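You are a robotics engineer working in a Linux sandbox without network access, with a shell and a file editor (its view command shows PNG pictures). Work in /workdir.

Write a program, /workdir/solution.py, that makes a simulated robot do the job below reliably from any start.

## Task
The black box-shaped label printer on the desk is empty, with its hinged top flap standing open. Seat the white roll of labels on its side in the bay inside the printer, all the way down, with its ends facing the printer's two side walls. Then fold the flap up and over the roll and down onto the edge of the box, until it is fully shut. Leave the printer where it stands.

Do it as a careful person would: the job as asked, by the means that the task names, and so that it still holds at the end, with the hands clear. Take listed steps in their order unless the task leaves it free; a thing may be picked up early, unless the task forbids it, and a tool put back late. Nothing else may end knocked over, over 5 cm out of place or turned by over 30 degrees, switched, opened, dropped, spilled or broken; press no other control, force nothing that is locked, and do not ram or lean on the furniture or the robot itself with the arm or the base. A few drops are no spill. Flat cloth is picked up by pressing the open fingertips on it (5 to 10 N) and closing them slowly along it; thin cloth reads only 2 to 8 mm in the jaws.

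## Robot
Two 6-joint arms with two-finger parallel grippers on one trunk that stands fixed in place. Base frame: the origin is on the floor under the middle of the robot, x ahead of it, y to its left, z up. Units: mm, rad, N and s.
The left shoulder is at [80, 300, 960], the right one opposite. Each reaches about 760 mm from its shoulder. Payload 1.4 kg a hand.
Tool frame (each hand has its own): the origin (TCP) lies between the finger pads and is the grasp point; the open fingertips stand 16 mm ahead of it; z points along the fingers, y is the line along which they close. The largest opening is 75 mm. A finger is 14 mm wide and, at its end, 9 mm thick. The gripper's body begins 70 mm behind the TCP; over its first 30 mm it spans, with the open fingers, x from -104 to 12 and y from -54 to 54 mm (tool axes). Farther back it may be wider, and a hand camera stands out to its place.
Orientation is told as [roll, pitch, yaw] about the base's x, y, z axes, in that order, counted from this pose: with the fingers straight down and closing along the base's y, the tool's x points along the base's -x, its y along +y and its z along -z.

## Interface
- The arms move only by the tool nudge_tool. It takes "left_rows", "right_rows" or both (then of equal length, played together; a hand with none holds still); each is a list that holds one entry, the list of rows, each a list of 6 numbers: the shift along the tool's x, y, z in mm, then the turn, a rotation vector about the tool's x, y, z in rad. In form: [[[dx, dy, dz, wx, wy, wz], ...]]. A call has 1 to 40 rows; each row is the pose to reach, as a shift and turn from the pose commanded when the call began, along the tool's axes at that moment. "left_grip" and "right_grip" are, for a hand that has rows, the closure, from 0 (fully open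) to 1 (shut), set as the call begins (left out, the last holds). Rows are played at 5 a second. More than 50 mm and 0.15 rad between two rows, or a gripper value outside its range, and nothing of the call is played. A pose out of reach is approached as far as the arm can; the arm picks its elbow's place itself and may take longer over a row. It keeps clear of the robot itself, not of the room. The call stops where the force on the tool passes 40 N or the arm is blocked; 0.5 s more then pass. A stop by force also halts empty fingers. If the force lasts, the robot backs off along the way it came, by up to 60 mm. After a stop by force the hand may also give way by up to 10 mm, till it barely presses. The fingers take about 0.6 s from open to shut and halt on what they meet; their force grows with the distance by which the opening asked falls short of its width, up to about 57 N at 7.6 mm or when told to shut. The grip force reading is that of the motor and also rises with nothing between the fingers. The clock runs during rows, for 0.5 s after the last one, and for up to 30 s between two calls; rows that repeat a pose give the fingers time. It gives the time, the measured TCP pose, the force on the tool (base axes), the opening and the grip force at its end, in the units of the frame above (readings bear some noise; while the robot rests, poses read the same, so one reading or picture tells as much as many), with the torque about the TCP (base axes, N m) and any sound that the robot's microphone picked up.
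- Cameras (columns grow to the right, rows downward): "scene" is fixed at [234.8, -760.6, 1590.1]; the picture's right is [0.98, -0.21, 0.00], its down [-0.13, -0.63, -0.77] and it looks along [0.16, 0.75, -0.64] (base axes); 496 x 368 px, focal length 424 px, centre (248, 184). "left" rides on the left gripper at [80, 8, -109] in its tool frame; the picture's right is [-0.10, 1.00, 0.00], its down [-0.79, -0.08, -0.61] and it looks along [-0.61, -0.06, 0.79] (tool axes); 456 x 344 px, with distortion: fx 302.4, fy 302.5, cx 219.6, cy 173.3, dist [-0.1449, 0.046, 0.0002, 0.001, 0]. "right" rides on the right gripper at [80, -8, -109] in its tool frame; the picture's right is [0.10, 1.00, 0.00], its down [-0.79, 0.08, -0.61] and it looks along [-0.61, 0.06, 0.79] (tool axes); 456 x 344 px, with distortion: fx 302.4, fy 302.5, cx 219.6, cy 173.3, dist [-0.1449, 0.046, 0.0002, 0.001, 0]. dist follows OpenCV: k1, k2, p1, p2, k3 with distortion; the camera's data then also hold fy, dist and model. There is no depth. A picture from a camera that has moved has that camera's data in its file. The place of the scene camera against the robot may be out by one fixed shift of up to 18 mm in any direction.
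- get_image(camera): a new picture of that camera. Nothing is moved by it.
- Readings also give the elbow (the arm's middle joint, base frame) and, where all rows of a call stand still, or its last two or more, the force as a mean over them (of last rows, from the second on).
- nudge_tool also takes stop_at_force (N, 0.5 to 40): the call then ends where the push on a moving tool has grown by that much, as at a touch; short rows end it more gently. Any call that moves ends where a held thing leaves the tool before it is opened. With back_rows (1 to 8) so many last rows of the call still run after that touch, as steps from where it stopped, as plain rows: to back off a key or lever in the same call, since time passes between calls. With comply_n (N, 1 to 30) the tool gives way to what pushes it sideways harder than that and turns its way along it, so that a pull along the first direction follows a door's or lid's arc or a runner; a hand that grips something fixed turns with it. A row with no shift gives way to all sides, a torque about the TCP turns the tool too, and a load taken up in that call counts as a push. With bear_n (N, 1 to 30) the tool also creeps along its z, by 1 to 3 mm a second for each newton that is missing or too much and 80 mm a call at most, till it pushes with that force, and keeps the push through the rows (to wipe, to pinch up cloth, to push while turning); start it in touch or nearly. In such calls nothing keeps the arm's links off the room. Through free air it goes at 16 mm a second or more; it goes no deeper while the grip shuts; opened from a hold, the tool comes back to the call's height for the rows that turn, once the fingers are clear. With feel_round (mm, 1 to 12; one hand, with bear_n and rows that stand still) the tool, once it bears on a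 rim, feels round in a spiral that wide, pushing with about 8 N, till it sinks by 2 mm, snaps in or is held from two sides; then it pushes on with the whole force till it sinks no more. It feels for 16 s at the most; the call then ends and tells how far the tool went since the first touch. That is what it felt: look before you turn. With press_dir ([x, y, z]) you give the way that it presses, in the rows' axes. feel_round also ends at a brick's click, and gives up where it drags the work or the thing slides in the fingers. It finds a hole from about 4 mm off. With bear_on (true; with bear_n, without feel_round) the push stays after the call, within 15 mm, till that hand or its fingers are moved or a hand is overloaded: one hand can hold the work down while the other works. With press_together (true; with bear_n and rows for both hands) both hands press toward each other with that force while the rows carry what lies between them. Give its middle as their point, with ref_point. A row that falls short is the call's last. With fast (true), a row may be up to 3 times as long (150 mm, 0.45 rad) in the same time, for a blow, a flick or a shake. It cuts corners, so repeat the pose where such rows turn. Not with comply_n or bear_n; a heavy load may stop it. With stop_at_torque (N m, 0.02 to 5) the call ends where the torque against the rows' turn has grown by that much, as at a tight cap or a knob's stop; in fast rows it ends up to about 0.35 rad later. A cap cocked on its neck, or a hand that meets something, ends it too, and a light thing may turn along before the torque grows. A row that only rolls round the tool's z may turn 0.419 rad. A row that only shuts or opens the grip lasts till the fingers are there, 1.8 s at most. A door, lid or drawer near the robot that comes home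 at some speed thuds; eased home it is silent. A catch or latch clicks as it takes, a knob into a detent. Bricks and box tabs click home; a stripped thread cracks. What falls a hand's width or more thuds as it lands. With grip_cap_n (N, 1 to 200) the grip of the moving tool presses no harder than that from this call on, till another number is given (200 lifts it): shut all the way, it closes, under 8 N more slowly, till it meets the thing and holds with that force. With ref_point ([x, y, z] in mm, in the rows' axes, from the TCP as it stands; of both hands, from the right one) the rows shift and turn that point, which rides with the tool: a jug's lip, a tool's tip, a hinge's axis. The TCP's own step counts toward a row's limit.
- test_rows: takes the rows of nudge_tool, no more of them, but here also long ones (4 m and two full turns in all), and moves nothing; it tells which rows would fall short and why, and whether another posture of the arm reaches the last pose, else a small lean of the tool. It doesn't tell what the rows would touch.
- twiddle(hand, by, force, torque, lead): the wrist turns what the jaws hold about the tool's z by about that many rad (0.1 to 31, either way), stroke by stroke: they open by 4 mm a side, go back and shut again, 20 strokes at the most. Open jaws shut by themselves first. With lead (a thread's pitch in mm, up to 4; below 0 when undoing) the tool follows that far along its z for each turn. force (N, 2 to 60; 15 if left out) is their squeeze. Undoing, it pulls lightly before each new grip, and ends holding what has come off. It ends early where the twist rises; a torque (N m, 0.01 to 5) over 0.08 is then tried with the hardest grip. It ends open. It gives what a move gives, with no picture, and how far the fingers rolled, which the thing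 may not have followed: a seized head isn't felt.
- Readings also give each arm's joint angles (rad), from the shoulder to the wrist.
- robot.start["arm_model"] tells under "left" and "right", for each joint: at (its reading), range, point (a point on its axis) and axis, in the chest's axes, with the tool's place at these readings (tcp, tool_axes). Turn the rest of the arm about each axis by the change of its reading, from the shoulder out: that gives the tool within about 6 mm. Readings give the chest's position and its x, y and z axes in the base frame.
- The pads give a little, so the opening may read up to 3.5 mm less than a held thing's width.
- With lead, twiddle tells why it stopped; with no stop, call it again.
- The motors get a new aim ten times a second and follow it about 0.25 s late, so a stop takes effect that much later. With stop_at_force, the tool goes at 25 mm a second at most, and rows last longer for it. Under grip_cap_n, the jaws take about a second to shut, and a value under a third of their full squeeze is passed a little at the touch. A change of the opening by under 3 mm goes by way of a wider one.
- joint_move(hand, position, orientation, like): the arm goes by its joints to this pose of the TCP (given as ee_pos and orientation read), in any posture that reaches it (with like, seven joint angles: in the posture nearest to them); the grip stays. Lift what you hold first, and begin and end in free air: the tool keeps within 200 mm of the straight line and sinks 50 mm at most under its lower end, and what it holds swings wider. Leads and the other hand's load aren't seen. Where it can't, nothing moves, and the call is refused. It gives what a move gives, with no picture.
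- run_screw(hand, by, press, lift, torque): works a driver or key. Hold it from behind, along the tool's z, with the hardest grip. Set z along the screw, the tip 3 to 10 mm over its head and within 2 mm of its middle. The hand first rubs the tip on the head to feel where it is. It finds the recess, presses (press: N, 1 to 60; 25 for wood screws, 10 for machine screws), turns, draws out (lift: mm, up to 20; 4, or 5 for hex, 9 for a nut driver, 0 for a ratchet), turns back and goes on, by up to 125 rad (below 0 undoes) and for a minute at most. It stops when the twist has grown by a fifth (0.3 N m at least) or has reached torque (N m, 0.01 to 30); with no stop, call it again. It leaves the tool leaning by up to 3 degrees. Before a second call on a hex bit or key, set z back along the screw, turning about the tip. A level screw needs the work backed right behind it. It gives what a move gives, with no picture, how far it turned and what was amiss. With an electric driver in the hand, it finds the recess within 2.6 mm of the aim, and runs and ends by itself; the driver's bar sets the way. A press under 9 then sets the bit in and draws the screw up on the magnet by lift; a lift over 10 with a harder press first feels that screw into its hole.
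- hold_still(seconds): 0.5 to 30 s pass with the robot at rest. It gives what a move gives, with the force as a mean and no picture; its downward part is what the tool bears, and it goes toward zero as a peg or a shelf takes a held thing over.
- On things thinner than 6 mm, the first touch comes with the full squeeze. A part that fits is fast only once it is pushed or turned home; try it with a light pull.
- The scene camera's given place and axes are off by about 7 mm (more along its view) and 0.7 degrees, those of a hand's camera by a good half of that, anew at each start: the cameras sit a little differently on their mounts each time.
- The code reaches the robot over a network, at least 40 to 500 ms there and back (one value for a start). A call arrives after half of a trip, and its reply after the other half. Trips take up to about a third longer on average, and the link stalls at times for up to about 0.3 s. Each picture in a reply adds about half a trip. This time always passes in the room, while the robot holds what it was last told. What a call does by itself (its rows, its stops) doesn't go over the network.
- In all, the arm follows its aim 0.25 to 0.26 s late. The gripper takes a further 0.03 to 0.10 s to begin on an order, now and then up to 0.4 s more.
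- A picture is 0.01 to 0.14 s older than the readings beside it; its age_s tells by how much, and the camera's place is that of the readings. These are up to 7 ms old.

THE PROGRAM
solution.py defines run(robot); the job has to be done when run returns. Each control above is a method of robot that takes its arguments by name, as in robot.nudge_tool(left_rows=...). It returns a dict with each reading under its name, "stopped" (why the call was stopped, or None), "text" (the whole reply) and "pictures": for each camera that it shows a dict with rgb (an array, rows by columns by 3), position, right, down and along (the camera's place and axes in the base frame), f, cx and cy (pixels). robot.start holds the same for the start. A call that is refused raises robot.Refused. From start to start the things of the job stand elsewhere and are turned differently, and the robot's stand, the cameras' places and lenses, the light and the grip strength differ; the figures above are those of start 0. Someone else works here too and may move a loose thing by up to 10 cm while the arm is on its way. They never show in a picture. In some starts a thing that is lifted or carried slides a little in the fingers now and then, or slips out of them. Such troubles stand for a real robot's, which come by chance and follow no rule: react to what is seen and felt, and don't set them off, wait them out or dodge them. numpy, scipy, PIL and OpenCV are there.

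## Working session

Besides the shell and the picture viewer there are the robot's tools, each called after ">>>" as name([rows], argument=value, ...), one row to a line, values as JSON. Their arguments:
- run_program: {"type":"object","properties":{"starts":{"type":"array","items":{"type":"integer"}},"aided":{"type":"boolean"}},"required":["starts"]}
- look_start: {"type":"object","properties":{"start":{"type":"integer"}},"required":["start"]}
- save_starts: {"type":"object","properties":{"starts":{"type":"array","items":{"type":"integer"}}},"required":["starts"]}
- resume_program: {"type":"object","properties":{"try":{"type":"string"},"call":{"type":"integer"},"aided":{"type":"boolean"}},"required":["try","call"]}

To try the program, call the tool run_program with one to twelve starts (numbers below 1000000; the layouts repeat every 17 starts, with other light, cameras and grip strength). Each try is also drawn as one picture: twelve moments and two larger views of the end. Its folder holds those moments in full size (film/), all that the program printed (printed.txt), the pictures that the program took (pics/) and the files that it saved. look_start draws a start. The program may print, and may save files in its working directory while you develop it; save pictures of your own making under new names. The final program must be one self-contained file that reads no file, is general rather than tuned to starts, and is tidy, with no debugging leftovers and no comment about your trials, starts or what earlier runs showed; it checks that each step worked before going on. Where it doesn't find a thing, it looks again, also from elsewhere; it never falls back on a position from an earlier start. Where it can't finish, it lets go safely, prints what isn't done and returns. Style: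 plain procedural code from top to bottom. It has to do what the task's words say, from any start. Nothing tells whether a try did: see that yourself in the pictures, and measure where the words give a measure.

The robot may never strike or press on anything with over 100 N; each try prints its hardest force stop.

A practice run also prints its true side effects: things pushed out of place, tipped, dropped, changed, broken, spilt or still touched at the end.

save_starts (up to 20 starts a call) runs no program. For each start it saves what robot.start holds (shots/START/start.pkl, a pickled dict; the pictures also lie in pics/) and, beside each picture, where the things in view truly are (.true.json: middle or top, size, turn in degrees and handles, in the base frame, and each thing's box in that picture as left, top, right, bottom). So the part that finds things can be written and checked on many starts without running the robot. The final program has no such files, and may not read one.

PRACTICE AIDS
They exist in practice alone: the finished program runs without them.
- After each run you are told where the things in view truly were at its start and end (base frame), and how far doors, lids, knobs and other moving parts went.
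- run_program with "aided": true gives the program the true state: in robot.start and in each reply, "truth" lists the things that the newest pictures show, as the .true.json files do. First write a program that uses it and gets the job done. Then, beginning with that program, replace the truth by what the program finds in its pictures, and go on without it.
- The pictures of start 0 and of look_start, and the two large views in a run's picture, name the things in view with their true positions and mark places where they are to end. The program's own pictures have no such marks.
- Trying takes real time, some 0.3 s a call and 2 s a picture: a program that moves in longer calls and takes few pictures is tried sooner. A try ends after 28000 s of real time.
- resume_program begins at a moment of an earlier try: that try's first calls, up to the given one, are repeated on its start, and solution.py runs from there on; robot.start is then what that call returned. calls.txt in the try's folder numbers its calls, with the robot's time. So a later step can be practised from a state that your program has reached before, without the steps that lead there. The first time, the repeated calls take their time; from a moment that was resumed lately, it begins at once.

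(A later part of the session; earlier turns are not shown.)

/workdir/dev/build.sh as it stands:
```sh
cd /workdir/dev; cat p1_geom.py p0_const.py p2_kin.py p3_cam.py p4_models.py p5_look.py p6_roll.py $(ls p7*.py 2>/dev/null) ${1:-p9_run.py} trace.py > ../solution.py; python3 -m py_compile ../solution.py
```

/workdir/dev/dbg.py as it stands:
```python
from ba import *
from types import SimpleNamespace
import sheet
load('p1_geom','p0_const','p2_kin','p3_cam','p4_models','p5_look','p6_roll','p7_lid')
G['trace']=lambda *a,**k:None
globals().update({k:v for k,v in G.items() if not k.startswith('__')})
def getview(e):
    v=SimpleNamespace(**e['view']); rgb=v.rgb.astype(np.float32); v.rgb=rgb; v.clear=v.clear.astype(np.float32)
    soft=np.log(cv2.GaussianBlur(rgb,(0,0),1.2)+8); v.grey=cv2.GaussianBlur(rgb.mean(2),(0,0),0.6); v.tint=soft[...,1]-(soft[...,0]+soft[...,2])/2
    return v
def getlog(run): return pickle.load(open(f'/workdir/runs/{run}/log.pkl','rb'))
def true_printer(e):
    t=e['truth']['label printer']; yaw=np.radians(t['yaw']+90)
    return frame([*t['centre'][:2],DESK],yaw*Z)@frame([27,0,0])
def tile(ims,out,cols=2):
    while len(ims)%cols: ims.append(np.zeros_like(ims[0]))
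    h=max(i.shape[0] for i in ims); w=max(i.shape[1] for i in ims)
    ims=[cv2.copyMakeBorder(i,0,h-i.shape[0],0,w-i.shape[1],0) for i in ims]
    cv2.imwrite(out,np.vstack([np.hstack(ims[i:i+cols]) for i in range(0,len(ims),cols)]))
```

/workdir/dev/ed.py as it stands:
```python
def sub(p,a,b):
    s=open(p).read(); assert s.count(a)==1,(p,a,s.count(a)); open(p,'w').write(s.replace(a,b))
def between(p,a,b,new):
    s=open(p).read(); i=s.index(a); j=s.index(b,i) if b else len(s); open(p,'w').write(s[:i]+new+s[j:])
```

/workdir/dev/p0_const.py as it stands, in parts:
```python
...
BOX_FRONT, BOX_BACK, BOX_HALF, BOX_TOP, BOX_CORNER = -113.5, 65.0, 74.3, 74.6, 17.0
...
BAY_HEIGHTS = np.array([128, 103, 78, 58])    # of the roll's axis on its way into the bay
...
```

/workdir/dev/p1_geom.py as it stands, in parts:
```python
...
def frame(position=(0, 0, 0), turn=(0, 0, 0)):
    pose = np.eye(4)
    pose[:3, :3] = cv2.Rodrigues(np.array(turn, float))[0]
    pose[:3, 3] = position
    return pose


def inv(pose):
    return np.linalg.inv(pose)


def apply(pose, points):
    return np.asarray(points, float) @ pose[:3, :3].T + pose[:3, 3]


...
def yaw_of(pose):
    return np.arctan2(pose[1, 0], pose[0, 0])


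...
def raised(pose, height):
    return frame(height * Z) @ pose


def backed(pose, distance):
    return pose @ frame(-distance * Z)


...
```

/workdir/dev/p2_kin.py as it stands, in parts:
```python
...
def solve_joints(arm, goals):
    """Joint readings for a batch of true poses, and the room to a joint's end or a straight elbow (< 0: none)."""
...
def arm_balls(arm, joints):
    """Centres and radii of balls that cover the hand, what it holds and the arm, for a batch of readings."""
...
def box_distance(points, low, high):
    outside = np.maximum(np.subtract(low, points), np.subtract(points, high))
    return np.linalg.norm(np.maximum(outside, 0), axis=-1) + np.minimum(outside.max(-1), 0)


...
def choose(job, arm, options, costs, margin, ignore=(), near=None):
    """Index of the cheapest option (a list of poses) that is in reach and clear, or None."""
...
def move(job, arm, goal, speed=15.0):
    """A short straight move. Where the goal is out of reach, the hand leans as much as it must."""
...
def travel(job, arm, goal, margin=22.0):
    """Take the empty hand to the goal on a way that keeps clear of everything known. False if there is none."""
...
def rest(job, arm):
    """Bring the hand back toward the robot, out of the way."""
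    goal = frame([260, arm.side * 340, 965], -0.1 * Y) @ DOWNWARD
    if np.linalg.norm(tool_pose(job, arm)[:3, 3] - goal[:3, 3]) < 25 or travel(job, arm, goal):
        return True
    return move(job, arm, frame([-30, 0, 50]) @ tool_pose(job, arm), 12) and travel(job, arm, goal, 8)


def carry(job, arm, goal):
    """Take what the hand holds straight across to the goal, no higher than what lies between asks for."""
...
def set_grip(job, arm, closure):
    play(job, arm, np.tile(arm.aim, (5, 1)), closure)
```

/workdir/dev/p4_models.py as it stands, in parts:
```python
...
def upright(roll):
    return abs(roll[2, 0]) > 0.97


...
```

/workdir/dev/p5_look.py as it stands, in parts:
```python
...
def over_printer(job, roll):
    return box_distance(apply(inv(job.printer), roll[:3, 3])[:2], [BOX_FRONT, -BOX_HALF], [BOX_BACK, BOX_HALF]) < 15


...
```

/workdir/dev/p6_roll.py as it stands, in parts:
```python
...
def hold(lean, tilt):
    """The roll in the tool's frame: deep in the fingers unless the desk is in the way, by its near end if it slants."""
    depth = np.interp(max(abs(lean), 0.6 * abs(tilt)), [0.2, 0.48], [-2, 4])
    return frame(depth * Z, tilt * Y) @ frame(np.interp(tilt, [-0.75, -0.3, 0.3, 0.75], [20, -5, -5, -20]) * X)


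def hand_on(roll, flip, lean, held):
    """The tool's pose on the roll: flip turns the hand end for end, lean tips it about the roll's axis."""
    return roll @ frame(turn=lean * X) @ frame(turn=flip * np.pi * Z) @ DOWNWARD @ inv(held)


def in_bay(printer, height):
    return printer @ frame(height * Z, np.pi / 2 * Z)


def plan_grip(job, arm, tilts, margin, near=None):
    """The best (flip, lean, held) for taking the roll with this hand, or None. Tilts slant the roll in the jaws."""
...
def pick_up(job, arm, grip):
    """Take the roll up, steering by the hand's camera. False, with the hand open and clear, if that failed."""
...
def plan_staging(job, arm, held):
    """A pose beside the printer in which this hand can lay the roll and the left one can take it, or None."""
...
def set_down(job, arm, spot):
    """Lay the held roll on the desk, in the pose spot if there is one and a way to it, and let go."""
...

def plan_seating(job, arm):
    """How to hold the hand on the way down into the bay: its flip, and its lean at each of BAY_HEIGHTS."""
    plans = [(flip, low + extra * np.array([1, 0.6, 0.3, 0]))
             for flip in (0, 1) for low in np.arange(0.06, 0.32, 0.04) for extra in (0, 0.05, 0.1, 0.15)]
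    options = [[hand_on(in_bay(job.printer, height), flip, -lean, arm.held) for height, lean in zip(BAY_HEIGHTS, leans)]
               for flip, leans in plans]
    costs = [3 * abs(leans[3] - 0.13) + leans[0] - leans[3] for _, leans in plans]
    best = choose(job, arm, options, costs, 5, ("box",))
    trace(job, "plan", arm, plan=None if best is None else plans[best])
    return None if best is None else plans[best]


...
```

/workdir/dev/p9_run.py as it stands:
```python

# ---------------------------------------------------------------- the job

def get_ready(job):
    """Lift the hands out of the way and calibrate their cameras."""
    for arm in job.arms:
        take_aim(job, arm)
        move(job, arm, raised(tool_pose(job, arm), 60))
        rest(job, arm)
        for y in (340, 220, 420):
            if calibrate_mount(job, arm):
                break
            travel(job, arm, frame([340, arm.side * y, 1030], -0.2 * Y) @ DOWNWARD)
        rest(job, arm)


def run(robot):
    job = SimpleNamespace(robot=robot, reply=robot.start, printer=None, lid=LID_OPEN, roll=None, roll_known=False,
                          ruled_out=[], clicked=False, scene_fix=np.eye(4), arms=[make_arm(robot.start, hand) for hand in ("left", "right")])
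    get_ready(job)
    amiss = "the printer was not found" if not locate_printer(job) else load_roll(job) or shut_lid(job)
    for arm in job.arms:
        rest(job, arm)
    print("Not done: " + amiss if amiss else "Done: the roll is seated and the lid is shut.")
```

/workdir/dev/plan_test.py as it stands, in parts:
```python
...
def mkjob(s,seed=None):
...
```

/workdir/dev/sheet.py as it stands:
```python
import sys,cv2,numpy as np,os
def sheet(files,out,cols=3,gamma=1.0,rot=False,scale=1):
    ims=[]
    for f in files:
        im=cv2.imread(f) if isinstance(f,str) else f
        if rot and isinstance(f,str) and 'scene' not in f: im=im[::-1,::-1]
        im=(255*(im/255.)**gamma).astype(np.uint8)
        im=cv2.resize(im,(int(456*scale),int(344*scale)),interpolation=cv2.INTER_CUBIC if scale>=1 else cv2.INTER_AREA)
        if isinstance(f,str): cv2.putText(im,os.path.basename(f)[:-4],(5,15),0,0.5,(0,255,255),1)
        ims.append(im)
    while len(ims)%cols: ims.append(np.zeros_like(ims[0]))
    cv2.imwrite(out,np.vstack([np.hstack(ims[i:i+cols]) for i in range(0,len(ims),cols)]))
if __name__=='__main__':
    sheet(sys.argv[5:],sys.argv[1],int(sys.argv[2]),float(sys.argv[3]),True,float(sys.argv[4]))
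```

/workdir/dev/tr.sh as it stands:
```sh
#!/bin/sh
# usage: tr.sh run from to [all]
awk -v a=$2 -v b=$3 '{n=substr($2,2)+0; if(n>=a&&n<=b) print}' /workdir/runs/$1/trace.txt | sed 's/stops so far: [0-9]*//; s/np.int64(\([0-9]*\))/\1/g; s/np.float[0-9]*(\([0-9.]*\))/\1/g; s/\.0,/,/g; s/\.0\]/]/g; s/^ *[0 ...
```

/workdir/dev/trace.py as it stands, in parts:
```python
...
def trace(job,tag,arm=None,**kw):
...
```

View /tmp/a.png

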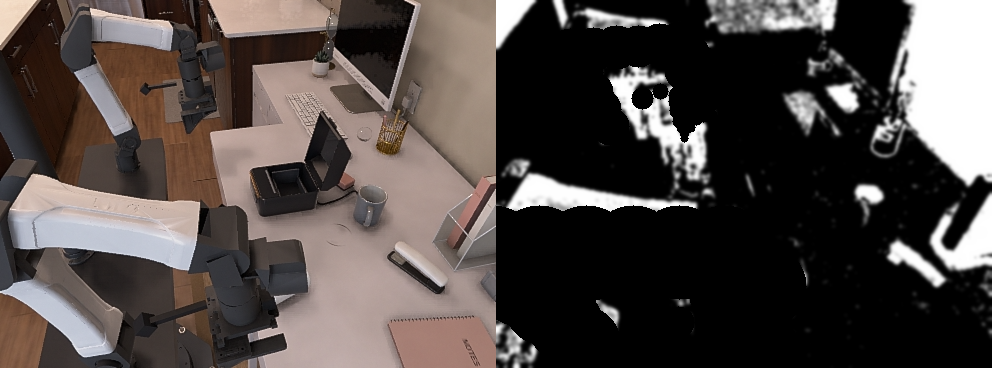

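```bash
cd /workdir/dev; python3 - <<'E'
from dbg import *
import glob,re
for r in sorted(glob.glob('/workdir/runs/01[0-6]*')):
    try: lines=open(r+'/trace.txt').read().split('\n')
    except: continue
    P=None; last=None; held=False; o=[]
    for l in lines:
        m=re.search(r'prn \[(.*?)\]',l)
        if m and P is None: P=np.array(eval(m.group(1)))[:2]+[27,0]
        if ' held ' in l: held=True
        m=re.search(r'TRUE roll \[(.*?)\] (\S+) (\S+)',l)
        if m and P is not None:
            p=np.array(eval(m.group(1)))[:2]-P
            if last is not None and np.linalg.norm(p-last[0])>25 and not held: o.append(f'{l.split()[1]} {last[0]}/{last[1]} -> {p}/{m.group(2)} d={np.linalg.norm(p-last[0]):.0f}')
            last=(p,m.group(2))
    if o: print(r.split('/')[-1],*o)
E
python3 plan_test.py | cut -c1-140
```

```text
012_start6 #18 [ -92. -199.]/-43.0 -> [ -25. -188.]/55.0 d=68
012_start9 #32 [ -19. -171.]/-156.0 -> [  62. -160.]/147.0 d=82
014_start19 #40 [-112. -321.]/-161.0 -> [-173. -415.]/-80.0 d=112
015_start30 #24 [ -39. -335.]/28.0 -> [-127. -353.]/-28.0 d=90
016_start44 #26 [-114. -314.]/-157.0 -> [-189. -379.]/-99.0 d=99
016_start7 #25 [ -98. -263.]/-127.0 -> [-132. -319.]/-112.0 d=66
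0 [535.  80.] (array([ 493., -307.]), 100) [ -42. -387.]
1 [535. 130.] (array([ 431., -152.]), 135) [-104. -282.]
2 [535. 180.] (array([ 423., -141.]), -161) [-112. -321.]
3 [535.  80.] (array([ 546., -181.]), -61) [  11. -261.]
4 [585. 130.] (array([ 601., -143.]), 117) [  16. -273.]
5 [485. 180.] (array([ 450., -151.]), -17) [ -35. -331.]
6 [585. 180.] (array([493., -19.]), -43) [ -92. -199.]
7 [535. 130.] (array([ 437., -133.]), -127) [ -98. -263.]
8 [535. 130.] (array([ 492., -188.]), 88) [ -43. -318.]
9 [585. 130.] (array([566., -41.]), -156) [ -19. -171.]
10 [535.  80.] (array([ 421., -234.]), -157) [-114. -314.]
11 [585. 130.] (array([ 470., -133.]), 146) [-115. -263.]
12 [535. 180.] (array([ 438., -136.]), 79) [ -97. -316.]
13 [485. 130.] (array([ 446., -205.]), 28) [ -39. -335.]
14 [585. 130.] (array([455., -95.]), 40) [-130. -225.]
15 [535. 130.] (array([ 430., -148.]), -107) [-105. -278.]
16 [535. 180.] (array([ 390., -136.]), -83) [-145. -316.]
```

```bash
cd /workdir/dev; cat > mv_test.py <<'E'
from plan_test import *
from multiprocessing import Pool
import sys
def mug_gap(j,arm,poses):
    q=solve_joints(arm,poses)[0]; c,r=arm_balls(arm,q); loc=apply(inv(j.printer),c)
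    d=np.linalg.norm(loc[...,:2]-[185,-150],axis=-1)-42; h=loc[...,2]-95
    g=np.hypot(np.maximum(d,0),np.maximum(h,0))+np.minimum(np.maximum(d,h),0)
    return (g-r).min()
def case(k):
    rng=np.random.default_rng(k); j=mkjob(k%17,k); p0=(inv(j.printer)@j.roll)[:2,3]
    while True:
        a=rng.uniform(0,2*np.pi); p=p0+rng.uniform(60,105)*np.array([np.cos(a),np.sin(a)])
        R=frame([*p,35],rng.uniform(0,np.pi)*Z); pts=apply(R,[[x,y,0] for x in(-50,0,50) for y in(-35,0,35)])
        if p[0]>-190 and box_distance(pts[:,:2],[BOX_FRONT,-BOX_HALF],[BOX_BACK,BOX_HALF]).min()>3 and np.linalg.norm(pts[:,:2]-[185,-150],axis=1).min()>50: break
    j.roll=j.printer@R
    return j,R
def work(k):
    j,R=case(k); left,right=j.arms
    bj=solve_joints(left, hand_on(in_bay(j.printer, BAY_HEIGHTS[0]), 0, -0.2, hold(0, 0)))[0]
    g=plan_grip(j,left,(0,),6,bj); arm=left; kind='L0'
    if not g:
        for arm in (right,left):
            g=plan_grip(j,arm,np.linspace(-0.9,0.9,13),6); kind=arm.name
            if g: break
    if not g: return (k,'none',R[:2,3].round(),round(np.degrees(yaw_of(R))),j.roll[:2,3].round(),999)
    return (k,kind,R[:2,3].round(),round(np.degrees(yaw_of(R))),j.roll[:2,3].round(),round(mug_gap(j,arm,[backed(hand_on(j.roll,*g),d) for d in (0,30,60)])))
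if __name__=='__main__':
    cv2.setNumThreads(1)
    with Pool(2) as p: R=p.map(work,range(340))
    print({k:sum(r[1]==k for r in R) for k in('L0','right','left','none')})
    for r in R:
        if r[1]=='none' or r[5]<15: print(*r)
E
time OMP_NUM_THREADS=1 OPENBLAS_NUM_THREADS=1 python3 mv_test.py
```

```text
{'L0': 90, 'right': 250, 'left': 0, 'none': 0}
real	0m54.312s
user	1m44.221s
sys	0m1.860s
```

```bash
cd /workdir/dev; sed -i 's/range(340)/[l+17*i for l in (3,4,6,9) for i in range(20,100)]/' mv_test.py; time OMP_NUM_THREADS=1 OPENBLAS_NUM_THREADS=1 python3 mv_test.py
```

```text
{'L0': 70, 'right': 248, 'left': 0, 'none': 2}
667 none [ 114. -265.] 94 [ 699. -135.] 999
1007 none [ 103. -231.] 116 [ 688. -101.] 999
real	0m50.941s
user	1m37.633s
sys	0m1.610s
```

```bash
cd /workdir/dev; python3 - <<'E'
from ed import *
sub('p6_roll.py','def plan_seating(','''def restage(job):
    """Lay the roll where the left hand can take it for seating. False if no hand has a grip on it."""
    tilts = (-0.75, 0.75) if upright(job.roll) else np.linspace(-0.9, 0.9, 13)
    for arm, other in (job.arms[::-1], job.arms):
        grip = plan_grip(job, arm, tilts, 1 if over_printer(job, job.roll) else 6)
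        spot = grip and plan_staging(job, arm, grip[2])
        if spot is not None:
            rest(job, other)
            if pick_up(job, arm, grip):
                set_down(job, arm, spot)
            return True
    return False


def roll_clear(job):
    """Roll the roll off the printer's side wall, the open fingers astride it. False if it isn't there or in reach."""
    local = inv(job.printer) @ job.roll
    if abs(local[0, 0]) < 0.8 or not BOX_HALF + 20 < abs(local[1, 3]) < BOX_HALF + 65:
        return False
    away = job.roll[:3, 1] * np.sign(local[1, 1] * local[1, 3])
    grips = [(flip, 0, frame(turn=tilt * Y)) for flip in (0, 1) for tilt in np.linspace(-0.6, 0.6, 9)]
    options = [[frame(shift * away + height * Z) @ hand_on(job.roll, *grip)
                for shift, height in ((20, 100), (20, 46), (55, 26), (55, 100))] for grip in grips]
    for arm, other in (job.arms[::-1], job.arms):
        best = choose(job, arm, options, [abs(grip[2][0, 2]) for grip in grips], -6, ("roll", "arm"))
        if best is not None and rest(job, other) and travel(job, arm, options[best][0]):
            for pose in options[best][1:]:
                move(job, arm, pose, 6)
            return True
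    return False


def plan_seating(''')
between('p6_roll.py','''            continue
        for arm, other in ((right''',None,'''        elif not restage(job):
            if not roll_clear(job):
                amiss = "the roll lies where no hand can take it"
                job.ruled_out.append(job.roll)
            job.roll_known = False
    return amiss
''')
E
cat > t4_run.py <<'E'

_seat=seat_roll; _ST={'n':0}
def seat_roll(job,arm):
    if _ST['n']>=1: return _seat(job,arm)
    _ST['n']+=1
    spot=job.printer@frame([-50,-140,35],0.08*Z)
    grips=[(f,0,arm.held) for f in (0,1)]
    opts=[[hand_on(spot,*g)] for g in grips]
    b=choose(job,arm,opts,[0,0],-3,('roll',))
    trace(job,'sabotage',arm,b=b)
    if b is None: return _seat(job,arm)
    g=opts[b][0]
    carry(job,arm,raised(g,25)); move(job,arm,raised(g,-2),6); set_grip(job,arm,0.0); arm.held=None
    t=job.printer[:3,1]
    move(job,arm,raised(g,22),8); move(job,arm,frame(16*t+30*Z)@g,5); move(job,arm,frame(16*t+100*Z)@g,12)
    arm.held=hold(0,0)@frame([0,0,0])
    job.robot.hold_still(seconds=2.0)
    return False
_shut=shut_lid
def shut_lid(job): return None
E
cat p9_run.py t4_run.py > /tmp/t4.py; sh build.sh /tmp/t4.py; tail -32 p6_roll.py
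```

```text
    return True


def load_roll(job):
    """Go on until the roll is seen seated in the bay. Returns what is amiss, or None."""
    left, right = job.arms
    bay_joints = solve_joints(left, hand_on(in_bay(job.printer, BAY_HEIGHTS[0]), 0, -0.2, hold(0, 0)))[0]
    margin, amiss = 6, "the roll was not found"
    for _ in range(18):
        if not job.roll_known and not locate_roll(job):
            if not job.ruled_out:
                return amiss
            job.ruled_out = []
            continue
        if seated(job, job.roll):
            return None
        amiss = "the roll could not be seated"
        grip = None if upright(job.roll) else plan_grip(job, left, (0,), margin, bay_joints)
        if grip:
            rest(job, right)
            if not pick_up(job, left, grip):
                margin = min(margin + 3, 12)
            elif seat_roll(job, left) or not gripping(job, left):
                let_go(job, left, 75)
            else:
                set_down(job, left, plan_staging(job, left, left.held))
        elif not restage(job):
            if not roll_clear(job):
                amiss = "the roll lies where no hand can take it"
                job.ruled_out.append(job.roll)
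            job.roll_known = False
    return amiss
```

>>> run_program(starts=[47,56], aided=true)

```text
start 47: the program ran to its end; ended at 338 s after 126 calls; force stops 0; side effects: none; picture: runs/017_start47/film.png
truly, at the start (base frame, mm): label roll middle [446.0, -205.0, 785.0], turned 28.0 degrees; label printer roll bay top [485.0, 130.0, 758.0], turned -90.0 degrees; label printer lid middle [593.0, 130.0, 906.0], turned to 100.0 degrees (shut 0.0, open 100.0); label printer middle [458.0, 130.0, 787.0], turned -90.0 degrees; label feed button middle [368.0, 102.0, 790.0], slid to -0.0 (shut 0.0, open 2.0); whiteboard eraser middle [660.0, 175.0, 764.0], turned -66.0 degrees; notebook middle [670.0, -410.0, 756.0], turned -99.0 degrees; mouse middle [710.0, 290.0, 766.0], turned -90.0 degrees; number pad clear key middle [674.0, 441.0, 761.0], slid to -0.0 (shut 0.0, open 2.0); rubber stamp middle [600.0, -550.0, 789.0], turned -55.0 degrees; stapler arm middle [716.0, -211.0, 791.0], turned to -0.0 degrees (shut 0.0, open 9.0); number pad plus key middle [694.0, 412.0, 761.0], slid to -0.0 (shut 0.0, open 2.0); label printer cord middle [632.0, 79.0, 760.0]; stapler middle [715.0, -210.0, 766.0], turned -62.0 degrees; left mouse button middle [740.0, 303.0, 767.0], slid to -0.0 (shut 0.0, open 1.0); right mouse button middle [740.0, 277.0, 767.0], slid to -0.0 (shut 0.0, open 1.0)
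truly, at the end (base frame, mm): label roll middle [489.0, 128.0, 793.0], turned 90.0 degrees; label printer lid middle [593.0, 130.0, 906.0], turned to 100.0 degrees (shut 0.0, open 100.0); label feed button middle [368.0, 102.0, 790.0], slid to -0.0 (shut 0.0, open 2.0); label printer middle [458.0, 130.0, 787.0], turned -90.0 degrees; middle desk drawer middle [450.0, 225.0, 654.0], slid to 0.0 (shut 0.0, open 320.0); right desk drawer middle [450.0, -404.0, 654.0], slid to 0.0 (shut 0.0, open 320.0)
truly, parts that move: label printer lid turns from 0 (shut) to 100 (open) degrees: 100 at the start, 100 to 100 on the way, 100 at the end; label feed button slides from 0 (shut) to 2 (open) mm: -0 at the start, -0 to -0 on the way, -0 at the end; number pad clear key slides from 0 (shut) to 2 (open) mm: -0 at the start, -0 to -0 on the way, -0 at the end; stapler arm turns from 0 (shut) to 9 (open) degrees: -0 at the start, -0 to -0 on the way, -0 at the end; number pad plus key slides from 0 (shut) to 2 (open) mm: -0 at the start, -0 to -0 on the way, -0 at the end; left mouse button slides from 0 (shut) to 1 (open) mm: -0 at the start, -0 to -0 on the way, -0 at the end; right mouse button slides from 0 (shut) to 1 (open) mm: -0 at the start, -0 to -0 on the way, -0 at the end; middle desk drawer slides from 0 (shut) to 320 (open) mm: 0 at the start, 0 to 0 on the way, 0 at the end
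Done: the roll is seated and the lid is shut.

start 56: the program ran to its end; ended at 186 s after 82 calls; force stops 0; side effects: none; picture: runs/017_start56/film.png
truly, at the start (base frame, mm): label roll middle [450.0, -151.0, 785.0], turned -17.0 degrees; label printer roll bay top [485.0, 180.0, 758.0], turned -90.0 degrees; label printer lid middle [593.0, 180.0, 906.0], turned to 100.0 degrees (shut 0.0, open 100.0); label printer middle [458.0, 180.0, 787.0], turned -90.0 degrees; label feed button middle [368.0, 152.0, 790.0], slid to -0.0 (shut 0.0, open 2.0); whiteboard eraser middle [660.0, 225.0, 764.0], turned -66.0 degrees; rubber stamp middle [600.0, -500.0, 789.0], turned -55.0 degrees; notebook middle [670.0, -360.0, 756.0], turned -99.0 degrees; label printer cord middle [632.0, 129.0, 760.0]; mouse middle [710.0, 340.0, 766.0], turned -90.0 degrees; number pad clear key middle [674.0, 491.0, 761.0], slid to -0.0 (shut 0.0, open 2.0); number pad plus key middle [694.0, 462.0, 761.0], slid to -0.0 (shut 0.0, open 2.0); stapler arm middle [716.0, -161.0, 791.0], turned to -0.0 degrees (shut 0.0, open 9.0); right mouse button middle [740.0, 327.0, 767.0], slid to -0.0 (shut 0.0, open 1.0); left mouse button middle [740.0, 353.0, 767.0], slid to -0.0 (shut 0.0, open 1.0); number pad dot key middle [694.0, 481.0, 761.0], slid to -0.0 (shut 0.0, open 2.0)
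truly, at the end (base frame, mm): label roll middle [489.0, 177.0, 793.0], turned 90.0 degrees; label printer roll bay top [485.0, 180.0, 758.0], turned -90.0 degrees; label printer lid middle [593.0, 180.0, 906.0], turned to 100.0 degrees (shut 0.0, open 100.0); label feed button middle [368.0, 152.0, 790.0], slid to -0.0 (shut 0.0, open 2.0); label printer middle [458.0, 180.0, 787.0], turned -90.0 degrees; right desk drawer middle [450.0, -354.0, 654.0], slid to 0.0 (shut 0.0, open 320.0); middle desk drawer middle [450.0, 275.0, 654.0], slid to 0.0 (shut 0.0, open 320.0)
truly, parts that move: label printer lid turns from 0 (shut) to 100 (open) degrees: 100 at the start, 100 to 100 on the way, 100 at the end; label feed button slides from 0 (shut) to 2 (open) mm: -0 at the start, -0 to -0 on the way, -0 at the end; number pad clear key slides from 0 (shut) to 2 (open) mm: -0 at the start, -0 to -0 on the way, -0 at the end; number pad plus key slides from 0 (shut) to 2 (open) mm: -0 at the start, -0 to -0 on the way, -0 at the end; stapler arm turns from 0 (shut) to 9 (open) degrees: -0 at the start, -0 to -0 on the way, -0 at the end; right mouse button slides from 0 (shut) to 1 (open) mm: -0 at the start, -0 to -0 on the way, -0 at the end; left mouse button slides from 0 (shut) to 1 (open) mm: -0 at the start, -0 to -0 on the way, -0 at the end; number pad dot key slides from 0 (shut) to 2 (open) mm: -0 at the start, -0 to -0 on the way, -0 at the end
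Done: the roll is seated and the lid is shut.
```

```bash
cd /workdir; sh dev/build.sh; python3 dev/dg.py '017*' | sed 's/\(R- \)\{4,\}/R-... /g; s/#[0-9]*planl //g'; for r in 017_start47 017_start56; do grep "TRUE roll" runs/$r/trace.txt | sed 's/.*#\([0-9]*\) .*TRUE roll \(\[.*\] [^ ]* [^ ]*\) prn.*/\1 \2/' | uniq -f1 | tr '\n' ';'; echo; done
```

```text
017_start47: P.80 P.90 P.81 P.82 P.92 R.78 Rl.86 #24stager Rr.78 Rr.86 #33Hr0.87(-6,-2,-0°) #36carryr Rl.79 Rl.74 #51Hl0.72(-4,-3,0°) sabotage l b=0 #54carryl #63llag94 #64llag98 R.79 #66stager Rr.82 Rr.73 Rr.75 #79Hr0.69(-2,0,0°) #81rlag49 #82carryr Rl.78 Rl.74 #100Hl0.70(-4,-2,0°) P.90 #104carryl B.68(-6,4.4,125) B.64(1,2.0,105) B.58(0,0.6,104) B.71(-1,-1.1,86) P.84 I.97
017_start56: mount0.62 mount0.58 mount0.77 P.86 P.86 P.81 P.83 P.85 R.87 #26stager Rr.81 Rr.78 #34Hr0.71(-5,-3,-0°) #37carryr Rl.79 Rl.78 Rl.77 sabotage l b=None P.88 #59carryl B.66(-9,2.2,128) B.57(2,1.5,102) B.63(-1,0.8,102) B.69(-2,-0.5,84) P.87 I.90
9 [446.0, -205.0, 785.0] 28.0 0;24 [395.0, -248.0, 785.0] 75.0 109;36 [393.0, -248.0, 810.0] 75.0 109;38 [380.0, -76.0, 809.0] 15.0 108;46 [379.0, -70.0, 785.0] 14.0 117;54 [377.0, -64.0, 799.0] 14.0 115;66 [440.0, -5.0, 785.0] 4.0 119;79 [440.0, -6.0, 785.0] 4.0 118;82 [434.0, -10.0, 802.0] 4.0 118;84 [378.0, -74.0, 805.0] 15.0 127;92 [380.0, -69.0, 785.0] 15.0 135;103 [376.0, -65.0, 800.0] 15.0 134;107 [480.0, 133.0, 875.0] 89.0 142;112 [487.0, 131.0, 855.0] 90.0 143;115 [486.0, 129.0, 853.0] 90.0 143;117 [484.0, 128.0, 835.0] 90.0 142;125 [489.0, 128.0, 793.0] 90.0 135;
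14 [450.0, -151.0, 785.0] -17.0 0;37 [446.0, -154.0, 805.0] -17.0 1;39 [388.0, -1.0, 807.0] -1.0 1;47 [386.0, -5.0, 785.0] 0.0 9;58 [386.0, -2.0, 803.0] 0.0 10;62 [478.0, 181.0, 875.0] 90.0 2;67 [487.0, 181.0, 849.0] 90.0 1;71 [485.0, 180.0, 850.0] 90.0 1;73 [484.0, 178.0, 834.0] 90.0 1;81 [489.0, 177.0, 793.0] 90.0 7;
```

```bash
cd /workdir; dev/tr.sh 017_start47 55 66 all | cut -c1-150 | grep play;  dev/tr.sh 015_start41 98 105 all | cut -c1-150 | grep play; sed -i 's/frame(16\*t+30\*Z)/frame(38*t+34*Z)/; s/frame(16\*t+100\*Z)/frame(30*t+100*Z)/; s/\[0,0\],-3/[0,0],-8/' dev/t4_run.py
```

```text
#55 play l (433.8 5.4 803.2 yaw -173.3 up 0.2) F [-6.8, 3.8, -1.6] w 68.7 lag [-6, -9, 2, 2, -10, -9] 
#56 play l (436.5 4.1 788.2 yaw -173.6 up -0.7) F [4, -3.9, 2.7] w 68.7 lag [-5, 8, 14, -16, -16, -7] 
#57 play l (436.2 3.8 788.2 yaw -173.6 up -0.6) F [-4.77, 2.27, 1.84] w 75.1 lag [-5, 8, 14, -16, -14, -7] 
#58 play l (433.9 5.0 803.9 yaw -173.5 up 0.0) F [3.9, -3.6, -0.9] w 75.1 lag [-3, -11, -15, 15, -13, -8] 
#59 play l (432.8 8.7 808.6 yaw -174.2 up -0.1) F [-1.3, -2.8, -3.5] w 74.8 lag [-17, -15, -10, 38, 17, -6] 
#60 play l (433.7 22.9 885.8 yaw -173.4 up 0.3) F [-4.2, 2.5, -1.4] w 74.8 lag [-5, 16, -17, 12, 3, -2] 
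#62 play l (433.9 23.0 885.9 yaw -173.3 up 0.3) F [-3.98, 2.61, -0.71] w 74.8 lag [-5, 15, -17, 12, 3, -2] 
#63 play l (454.5 11.7 923.0 yaw -172.9 up -6.0) F [-5, 3.8, -4.4] w 74.8 lag [-5, -3, 4, 94, 0, -2] 
#64 play l (450.0 13.8 960.0 yaw -172.5 up -7.8) F [-10.6, 6.8, -7.5] w 74.8 lag [-2, -7, -7, 98, -4, -3] 
#65 play l (259.3 341.5 967.2 yaw 179.9 up -5.5) F [3.3, -0.9, 1.7] w 74.8 lag [-2, -9, 5, 6, -1, -2] 
#99 play l (479.4 13.5 878.1 yaw 83.9 up -0.5) F [-6.5, 4.8, -4.7] w 68.8 lag [-6, 13, -42, 18, 7, -7] 
#100 play l (517.2 37.7 871.1 yaw 81.0 up -0.6) F [-3.5, 3, -2.7] w 68.8 lag [-4, 59, -138, 85, 7, -6] 
#101 play l (522.5 33.6 878.0 yaw 80.9 up -1.6) F [-2.43, 1.32, -0.5] w 74.9 lag [-4, 43, -80, 76, 10, -6] 
#102 play l (522.5 33.6 878.0 yaw 80.9 up -1.6) F [-0.87, 0.23, -0.15] w 74.9 lag [-4, 43, -80, 76, 10, -6] 
#103 play l (522.6 33.7 878.0 yaw 80.9 up -1.6) F [-0.69, 0.06, -0.37] w 74.9 lag [-4, 43, -80, 76, 10, -6] 
#104 play l (518.0 36.8 910.3 yaw 80.4 up -2.4) F [-1, 1.7, -1.3] w 74.9 lag [4, -21, 7, -7, 2, 2] 
#105 play l (510.8 37.9 965.5 yaw 80.8 up -4.0) F [4.8, -2.2, 2.3] w 74.9 lag [4, -3, -5, 3, 0, 4] 
```

```bash
cd /workdir/dev; cat p9_run.py t4_run.py > /tmp/t4.py; sh build.sh /tmp/t4.py
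```

```text
(no output)
```

>>> run_program(starts=[47,58], aided=true)

```text
start 47: the program ran to its end; ended at 370 s after 136 calls; force stops 0; side effects: none; picture: runs/018_start47/film.png
truly, at the start (base frame, mm): label roll middle [446.0, -205.0, 785.0], turned 28.0 degrees; label printer roll bay top [485.0, 130.0, 758.0], turned -90.0 degrees; label printer lid middle [593.0, 130.0, 906.0], turned to 100.0 degrees (shut 0.0, open 100.0); label printer middle [458.0, 130.0, 787.0], turned -90.0 degrees; label feed button middle [368.0, 102.0, 790.0], slid to -0.0 (shut 0.0, open 2.0); whiteboard eraser middle [660.0, 175.0, 764.0], turned -66.0 degrees; notebook middle [670.0, -410.0, 756.0], turned -99.0 degrees; mouse middle [710.0, 290.0, 766.0], turned -90.0 degrees; number pad clear key middle [674.0, 441.0, 761.0], slid to -0.0 (shut 0.0, open 2.0); rubber stamp middle [600.0, -550.0, 789.0], turned -55.0 degrees; stapler arm middle [716.0, -211.0, 791.0], turned to -0.0 degrees (shut 0.0, open 9.0); number pad plus key middle [694.0, 412.0, 761.0], slid to -0.0 (shut 0.0, open 2.0); label printer cord middle [632.0, 79.0, 760.0]; stapler middle [715.0, -210.0, 766.0], turned -62.0 degrees; left mouse button middle [740.0, 303.0, 767.0], slid to -0.0 (shut 0.0, open 1.0); right mouse button middle [740.0, 277.0, 767.0], slid to -0.0 (shut 0.0, open 1.0)
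truly, at the end (base frame, mm): label roll middle [488.0, 130.0, 793.0], turned -90.0 degrees; label printer lid middle [594.0, 133.0, 906.0], turned to 100.0 degrees (shut 0.0, open 100.0); label feed button middle [369.0, 102.0, 790.0], slid to -0.0 (shut 0.0, open 2.0); label printer middle [459.0, 132.0, 787.0], turned -89.0 degrees; middle desk drawer middle [450.0, 225.0, 654.0], slid to 0.0 (shut 0.0, open 320.0); right desk drawer middle [450.0, -404.0, 654.0], slid to 0.0 (shut 0.0, open 320.0)
truly, parts that move: label printer lid turns from 0 (shut) to 100 (open) degrees: 100 at the start, 100 to 100 on the way, 100 at the end; label feed button slides from 0 (shut) to 2 (open) mm: -0 at the start, -0 to -0 on the way, -0 at the end; number pad clear key slides from 0 (shut) to 2 (open) mm: -0 at the start, -0 to -0 on the way, -0 at the end; stapler arm turns from 0 (shut) to 9 (open) degrees: -0 at the start, -0 to -0 on the way, -0 at the end; number pad plus key slides from 0 (shut) to 2 (open) mm: -0 at the start, -0 to -0 on the way, -0 at the end; left mouse button slides from 0 (shut) to 1 (open) mm: -0 at the start, -0 to -0 on the way, -0 at the end; right mouse button slides from 0 (shut) to 1 (open) mm: -0 at the start, -0 to -0 on the way, -0 at the end; middle desk drawer slides from 0 (shut) to 320 (open) mm: 0 at the start, 0 to 0 on the way, 0 at the end
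Done: the roll is seated and the lid is shut.

start 58: the program ran to its end; ended at 207 s after 85 calls; force stops 0; side effects: none; picture: runs/018_start58/film.png
truly, at the start (base frame, mm): label roll middle [437.0, -133.0, 785.0], turned -127.0 degrees; label printer roll bay top [535.0, 130.0, 758.0], turned -90.0 degrees; label printer lid middle [643.0, 130.0, 906.0], turned to 100.0 degrees (shut 0.0, open 100.0); label printer middle [508.0, 130.0, 787.0], turned -90.0 degrees; label feed button middle [418.0, 102.0, 790.0], slid to -0.0 (shut 0.0, open 2.0); middle desk drawer middle [500.0, 225.0, 654.0], slid to 0.0 (shut 0.0, open 320.0); right desk drawer middle [500.0, -404.0, 654.0], slid to 0.0 (shut 0.0, open 320.0); whiteboard eraser middle [710.0, 175.0, 764.0], turned -66.0 degrees; notebook middle [720.0, -410.0, 756.0], turned -99.0 degrees; mouse middle [760.0, 290.0, 766.0], turned -90.0 degrees; rubber stamp middle [650.0, -550.0, 789.0], turned -55.0 degrees; number pad clear key middle [724.0, 441.0, 761.0], slid to -0.0 (shut 0.0, open 2.0); label printer cord middle [682.0, 79.0, 760.0]; stapler arm middle [766.0, -211.0, 791.0], turned to -0.0 degrees (shut 0.0, open 9.0); stapler middle [765.0, -210.0, 766.0], turned -62.0 degrees; left mouse button middle [790.0, 303.0, 767.0], slid to -0.0 (shut 0.0, open 1.0)
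truly, at the end (base frame, mm): label roll middle [536.0, 131.0, 793.0], turned 90.0 degrees; label printer lid middle [643.0, 130.0, 906.0], turned to 100.0 degrees (shut 0.0, open 100.0); label feed button middle [418.0, 102.0, 790.0], slid to -0.0 (shut 0.0, open 2.0); label printer middle [508.0, 130.0, 787.0], turned -90.0 degrees; right desk drawer middle [500.0, -404.0, 654.0], slid to 0.0 (shut 0.0, open 320.0); middle desk drawer middle [500.0, 225.0, 654.0], slid to 0.0 (shut 0.0, open 320.0)
truly, parts that move: label printer lid turns from 0 (shut) to 100 (open) degrees: 100 at the start, 100 to 100 on the way, 100 at the end; label feed button slides from 0 (shut) to 2 (open) mm: -0 at the start, -0 to -0 on the way, -0 at the end; middle desk drawer slides from 0 (shut) to 320 (open) mm: 0 at the start, 0 to 0 on the way, 0 at the end; right desk drawer slides from 0 (shut) to 320 (open) mm: 0 at the start, 0 to 0 on the way, 0 at the end; number pad clear key slides from 0 (shut) to 2 (open) mm: -0 at the start, -0 to -0 on the way, -0 at the end; stapler arm turns from 0 (shut) to 9 (open) degrees: -0 at the start, -0 to -0 on the way, -0 at the end; left mouse button slides from 0 (shut) to 1 (open) mm: -0 at the start, -0 to -0 on the way, -0 at the end; right mouse button slides from 0 (shut) to 1 (open) mm: -0 at the start, -0 to -0 on the way, -0 at the end
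Done: the roll is seated and the lid is shut.
```

```bash
cd /workdir; sh dev/build.sh; python3 dev/dg.py '018*' | sed 's/\(R- \)\{4,\}/R-... /g; s/#[0-9]*planl //g'; for r in runs/018*; do grep "TRUE roll" $r/trace.txt | sed 's/.*#\([0-9]*\) .*TRUE roll \(\[.*\] [^ ]*\) [^ ]* prn.*/\1 \2/; s/\.0//g' | uniq -f1 | tr '\n' ';'; echo; done
```

```text
018_start47: P.80 P.90 P.83 P.83 P.92 R.77 Rl.08 R- R- P.87 I- R.77 #35stager Rr.70 Rr.68 #45Hr0.72(-3,0,0°) #48Hr0.75(-3,-0,-0°) #48carryr Rl.78 Rl.73 sabotage l b=0 #67carryl #72llag65 #76llag130 R.86 #79stager Rr.74 Rr.77 Rr.75 #89Hr0.70(-2,-1,0°) #92Hr0.75(-2,-2,0°) #92carryr Rl.78 Rl.73 P.90 #112carryl B.62(-8,1.6,128) B.65(-0,1.7,100) B.63(0,0.6,104) B.71(1,-0.6,89) P.85 I.97
018_start58: mount0.74 mount0.62 mount0.71 P.85 P.81 P.78 P.84 P.87 R.88 Rl.74 Rl.73 Rl.72 #40Hl0.71(-3,1,0°) #43Hl0.74(-3,1,0°) sabotage l b=None P.88 #44carryl #44stagel #44carryl Rl.70 Rl.74 #61Hl0.73(-6,-0,-0°) P.88 #65carryl B.83(-3,-2.2,129) B.72(1,1.4,103) B.70(1,1.6,102) B.72(-0,0.6,102) B.67(-2,0.1,82) P.82 I.93
9 [446, -205, 785] 28;24 [520, -91, 785] 109;45 [525, -90, 785] 109;48 [515, -95, 800] 109;51 [380, -78, 811] 180;59 [378, -79, 785] 179;67 [375, -74, 801] 179;79 [435, -4, 785] -176;92 [430, -9, 802] -176;94 [378, -77, 809] 180;103 [378, -72, 785] 179;111 [374, -67, 800] 180;115 [479, 133, 876] -91;120 [486, 133, 848] -89;125 [487, 131, 853] -89;127 [487, 130, 837] -90;135 [488, 130, 793] -90;
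15 [437, -133, 785] -127;43 [435, -130, 802] -127;48 [435, -41, 806] 30;55 [441, -48, 785] 30;61 [440, -48, 785] 30;64 [436, -45, 804] 30;67 [533, 129, 879] 89;70 [536, 132, 851] 90;72 [536, 132, 850] 90;74 [535, 131, 850] 90;76 [533, 131, 831] 90;84 [536, 131, 793] 90;
```

```bash
cd /workdir/dev; ./tr.sh 018_start58 43 45 | cut -c1-170 | grep -v look; python3 - <<'E'
from ed import *
between('t4_run.py','    move(job,arm,raised(g,22),8)','    arm.held=hold','''    move(job,arm,raised(g,65),10); set_grip(job,arm,1.0); move(job,arm,frame(-58*t+65*Z)@g,12); move(job,arm,frame(-58*t+6*Z)@g,12)
    move(job,arm,frame(-16*t+6*Z)@g,4); move(job,arm,frame(-40*t+10*Z)@g,6); move(job,arm,frame(-40*t+60*Z)@g,12); set_grip(job,arm,0.0)
''')
E
cat p9_run.py t4_run.py > /tmp/t4.py; sh build.sh /tmp/t4.py
```

```text
#43 held l fit=[sh 0.74 n 85] held=(-3.4 -0.1 0.9 yaw -0.0 up 0.2)
#43 sabotage l b=None
#44 printer - fit=[sh 0.88 n 409 (533.1 131.6 750.1 yaw 0.7 up -0.0)]
#44 plan l plan=(0, array([0.14, 0.14, 0.14, 0.14]))
#44 carry l levels=[0, 0, 0, 1, 1, 2, 5, 5, 5, 2, 5, 5, 5, 5, 5] needed=12.64 gap=-12.65
#44 stage l total=0.47 spot=(-100.0 -175.0 35.0 yaw 30.0 up 0.0)
#44 carry l levels=[0, 0, 1, 1, 1, 1, 1, 1, 0, 0, 0, 0, 0, 0, 0] needed=16 gap=20.91
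```

>>> run_program(starts=[64], aided=true)

```text
start 64: the program ran to its end; ended at 295 s after 109 calls; force stops 0; side effects: none; picture: runs/019_start64/film.png
truly, at the start (base frame, mm): label roll middle [446.0, -205.0, 785.0], turned 28.0 degrees; label printer roll bay top [485.0, 130.0, 758.0], turned -90.0 degrees; label printer lid middle [593.0, 130.0, 906.0], turned to 100.0 degrees (shut 0.0, open 100.0); label printer middle [458.0, 130.0, 787.0], turned -90.0 degrees; label feed button middle [368.0, 102.0, 790.0], slid to -0.0 (shut 0.0, open 2.0); whiteboard eraser middle [660.0, 175.0, 764.0], turned -66.0 degrees; notebook middle [670.0, -410.0, 756.0], turned -99.0 degrees; mouse middle [710.0, 290.0, 766.0], turned -90.0 degrees; number pad clear key middle [674.0, 441.0, 761.0], slid to -0.0 (shut 0.0, open 2.0); rubber stamp middle [600.0, -550.0, 789.0], turned -55.0 degrees; stapler arm middle [716.0, -211.0, 791.0], turned to -0.0 degrees (shut 0.0, open 9.0); label printer cord middle [632.0, 79.0, 760.0]; stapler middle [715.0, -210.0, 766.0], turned -62.0 degrees; left mouse button middle [740.0, 303.0, 767.0], slid to -0.0 (shut 0.0, open 1.0); right mouse button middle [740.0, 277.0, 767.0], slid to -0.0 (shut 0.0, open 1.0); mug middle [670.0, -20.0, 797.0], turned -120.0 degrees
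truly, at the end (base frame, mm): label roll middle [488.0, 130.0, 793.0], turned -90.0 degrees; label printer lid middle [593.0, 130.0, 906.0], turned to 100.0 degrees (shut 0.0, open 100.0); label feed button middle [368.0, 102.0, 790.0], slid to -0.0 (shut 0.0, open 2.0); label printer middle [458.0, 130.0, 787.0], turned -90.0 degrees; middle desk drawer middle [450.0, 225.0, 654.0], slid to 0.0 (shut 0.0, open 320.0); right desk drawer middle [450.0, -404.0, 654.0], slid to 0.0 (shut 0.0, open 320.0)
truly, parts that move: label printer lid turns from 0 (shut) to 100 (open) degrees: 100 at the start, 100 to 100 on the way, 100 at the end; label feed button slides from 0 (shut) to 2 (open) mm: -0 at the start, -0 to -0 on the way, -0 at the end; number pad clear key slides from 0 (shut) to 2 (open) mm: -0 at the start, -0 to -0 on the way, -0 at the end; stapler arm turns from 0 (shut) to 9 (open) degrees: -0 at the start, -0 to -0 on the way, -0 at the end; left mouse button slides from 0 (shut) to 1 (open) mm: -0 at the start, -0 to -0 on the way, -0 at the end; right mouse button slides from 0 (shut) to 1 (open) mm: -0 at the start, -0 to -0 on the way, -0 at the end; middle desk drawer slides from 0 (shut) to 320 (open) mm: 0 at the start, 0 to 0 on the way, 0 at the end; right desk drawer slides from 0 (shut) to 320 (open) mm: 0 at the start, 0 to 0 on the way, 0 at the end
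Done: the roll is seated and the lid is shut.
```

```bash
cd /workdir; sh dev/build.sh; cat > dev/path.sh <<'E'
for r in /workdir/runs/$1; do grep "TRUE roll" $r/trace.txt | sed 's/.*#\([0-9]*\) .*TRUE roll \(\[.*\] [^ ]*\) [^ ]* prn.*/\1 \2/; s/\.0//g' | uniq -f1 | tr '\n' ';'; echo; done
E
python3 dev/dg.py '019*' | sed 's/\(R- \)\{4,\}/R-... /g; s/#[0-9]*planl //g'; sh dev/path.sh '019*'
```

```text
019_start64: P.87 P.85 P.83 P.87 P.93 R.86 Rl.73 Rl.84 Rl.86 #33Hl0.77(-9,6,1°) #36Hl0.81(-9,6,0°) sabotage l b=0 #36carryl R.85 #55stager Rr.82 Rr.82 Rr.82 #65Hr0.70(-4,1,0°) #68Hr0.77(-4,0,1°) #68carryr Rl.79 Rl.78 #86Hl0.76(-2,2,-0°) P.89 #90carryl B.71(-4,1.0,127) B.61(-0,0.5,104) B.69(2,0.3,87) P.82 I.97
9 [446, -205, 785] 28;33 [446, -204, 785] 27;36 [442, -201, 810] 28;55 [439, -2, 785] -176;68 [436, -7, 801] -176;70 [379, -77, 807] -166;78 [379, -77, 785] -166;89 [375, -74, 800] -166;93 [481, 130, 877] -90;98 [486, 129, 853] -90;100 [487, 129, 837] -90;108 [488, 130, 793] -90;
```

```bash
cd /workdir; dev/tr.sh 019_start64 37 50 all | cut -c1-150 | grep play
```

```text
#37 play l (440.5 -130.2 801.7 yaw 98.3 up -20.0) F [-3.9, 4.4, -1.8] w 69.0 lag [-6, -3, -16, -8, 2, 6] 
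#38 play l (437.0 -76.4 810.7 yaw 171.4 up -10.3) F [7.8, -8.5, -3.2] w 69.0 lag [-5, -33, 5, -12, -8, 5] 
#39 play l (430.2 -2.4 812.4 yaw -173.3 up 0.4) F [7.3, -5.4, -2.8] w 69.0 lag [-4, -35, 1, -2, -3, -8] 
#40 play l (431.3 -3.3 788.9 yaw -173.5 up 0.0) F [0.2, 0.1, -1.6] w 69.0 lag [-4, 3, -4, 5, -10, -7] 
#41 play l (432.0 -4.4 791.9 yaw -173.5 up 0.1) F [-2.7, 1.53, 0.18] w 75.0 lag [-4, 2, 10, -6, -6, -5] 
#42 play l (432.7 -5.0 863.0 yaw -173.5 up -0.3) F [-10.5, 7.9, -2.1] w 75.0 lag [-1, 19, -19, 12, -1, -4] 
#43 play l (432.5 -4.1 862.4 yaw -173.5 up -0.1) F [-3.62, 2.42, -0.17] w 0.0 lag [-1, 12, -8, 3, -1, -3] 
#44 play l (430.6 -59.2 847.3 yaw -173.5 up -4.1) F [8.1, -6.6, 1.1] w 0.0 lag [6, -8, -14, 3, -4, 9] 
#45 play l (431.9 -63.9 801.1 yaw -173.4 up -3.2) F [3.9, -3.2, 0.7] w 0.0 lag [2, 14, -25, 16, 5, 3] 
#46 play l (431.3 -31.0 815.4 yaw -173.8 up -0.4) F [5.6, -7.1, 2.2] w 0.0 lag [-14, 6, 5, 18, 30, -10] 
#47 play l (432.5 -40.0 804.2 yaw -173.5 up -1.8) F [-4.9, 6, -0.2] w 0.0 lag [7, 11, 3, -5, 12, 10] 
#48 play l (429.4 -42.5 852.1 yaw -173.2 up -2.6) F [0.5, 1.5, -2] w 0.0 lag [2, -19, 3, -3, -3, 2] 
#49 play l (428.7 -42.5 853.3 yaw -173.2 up -2.9) F [5.48, -4.33, -0.29] w 74.9 lag [2, -8, -12, 4, -3, 2] 
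```

```bash
cd /workdir/dev; python3 - <<'E'
from ed import *
between('t4_run.py','    move(job,arm,raised(g,65),10)','    arm.held=hold','''    for s,h in ((0,65),(-54,65),(-54,42),(2,42),(2,80)): move(job,arm,frame(s*t+h*Z)@g,7)
''')
sub('p6_roll.py','((20, 100), (20, 46), (55, 26), (55, 100))','((32, 90), (32, 43), (90, 43), (90, 90))')
sub('p6_roll.py','''"""Roll the roll off the printer's side wall, the open fingers astride it. False if it isn't there or in reach."""''','''"""Roll the roll off the printer's side wall with one fingertip on top. False if it isn't there or in reach."""''')
sub('p6_roll.py','for grip in grips], -6, ("roll", "arm"))','for grip in grips], 2, ("roll", "arm"))')
E
cat p9_run.py t4_run.py > /tmp/t4.py; sh build.sh /tmp/t4.py
```

```text
(no output)
```

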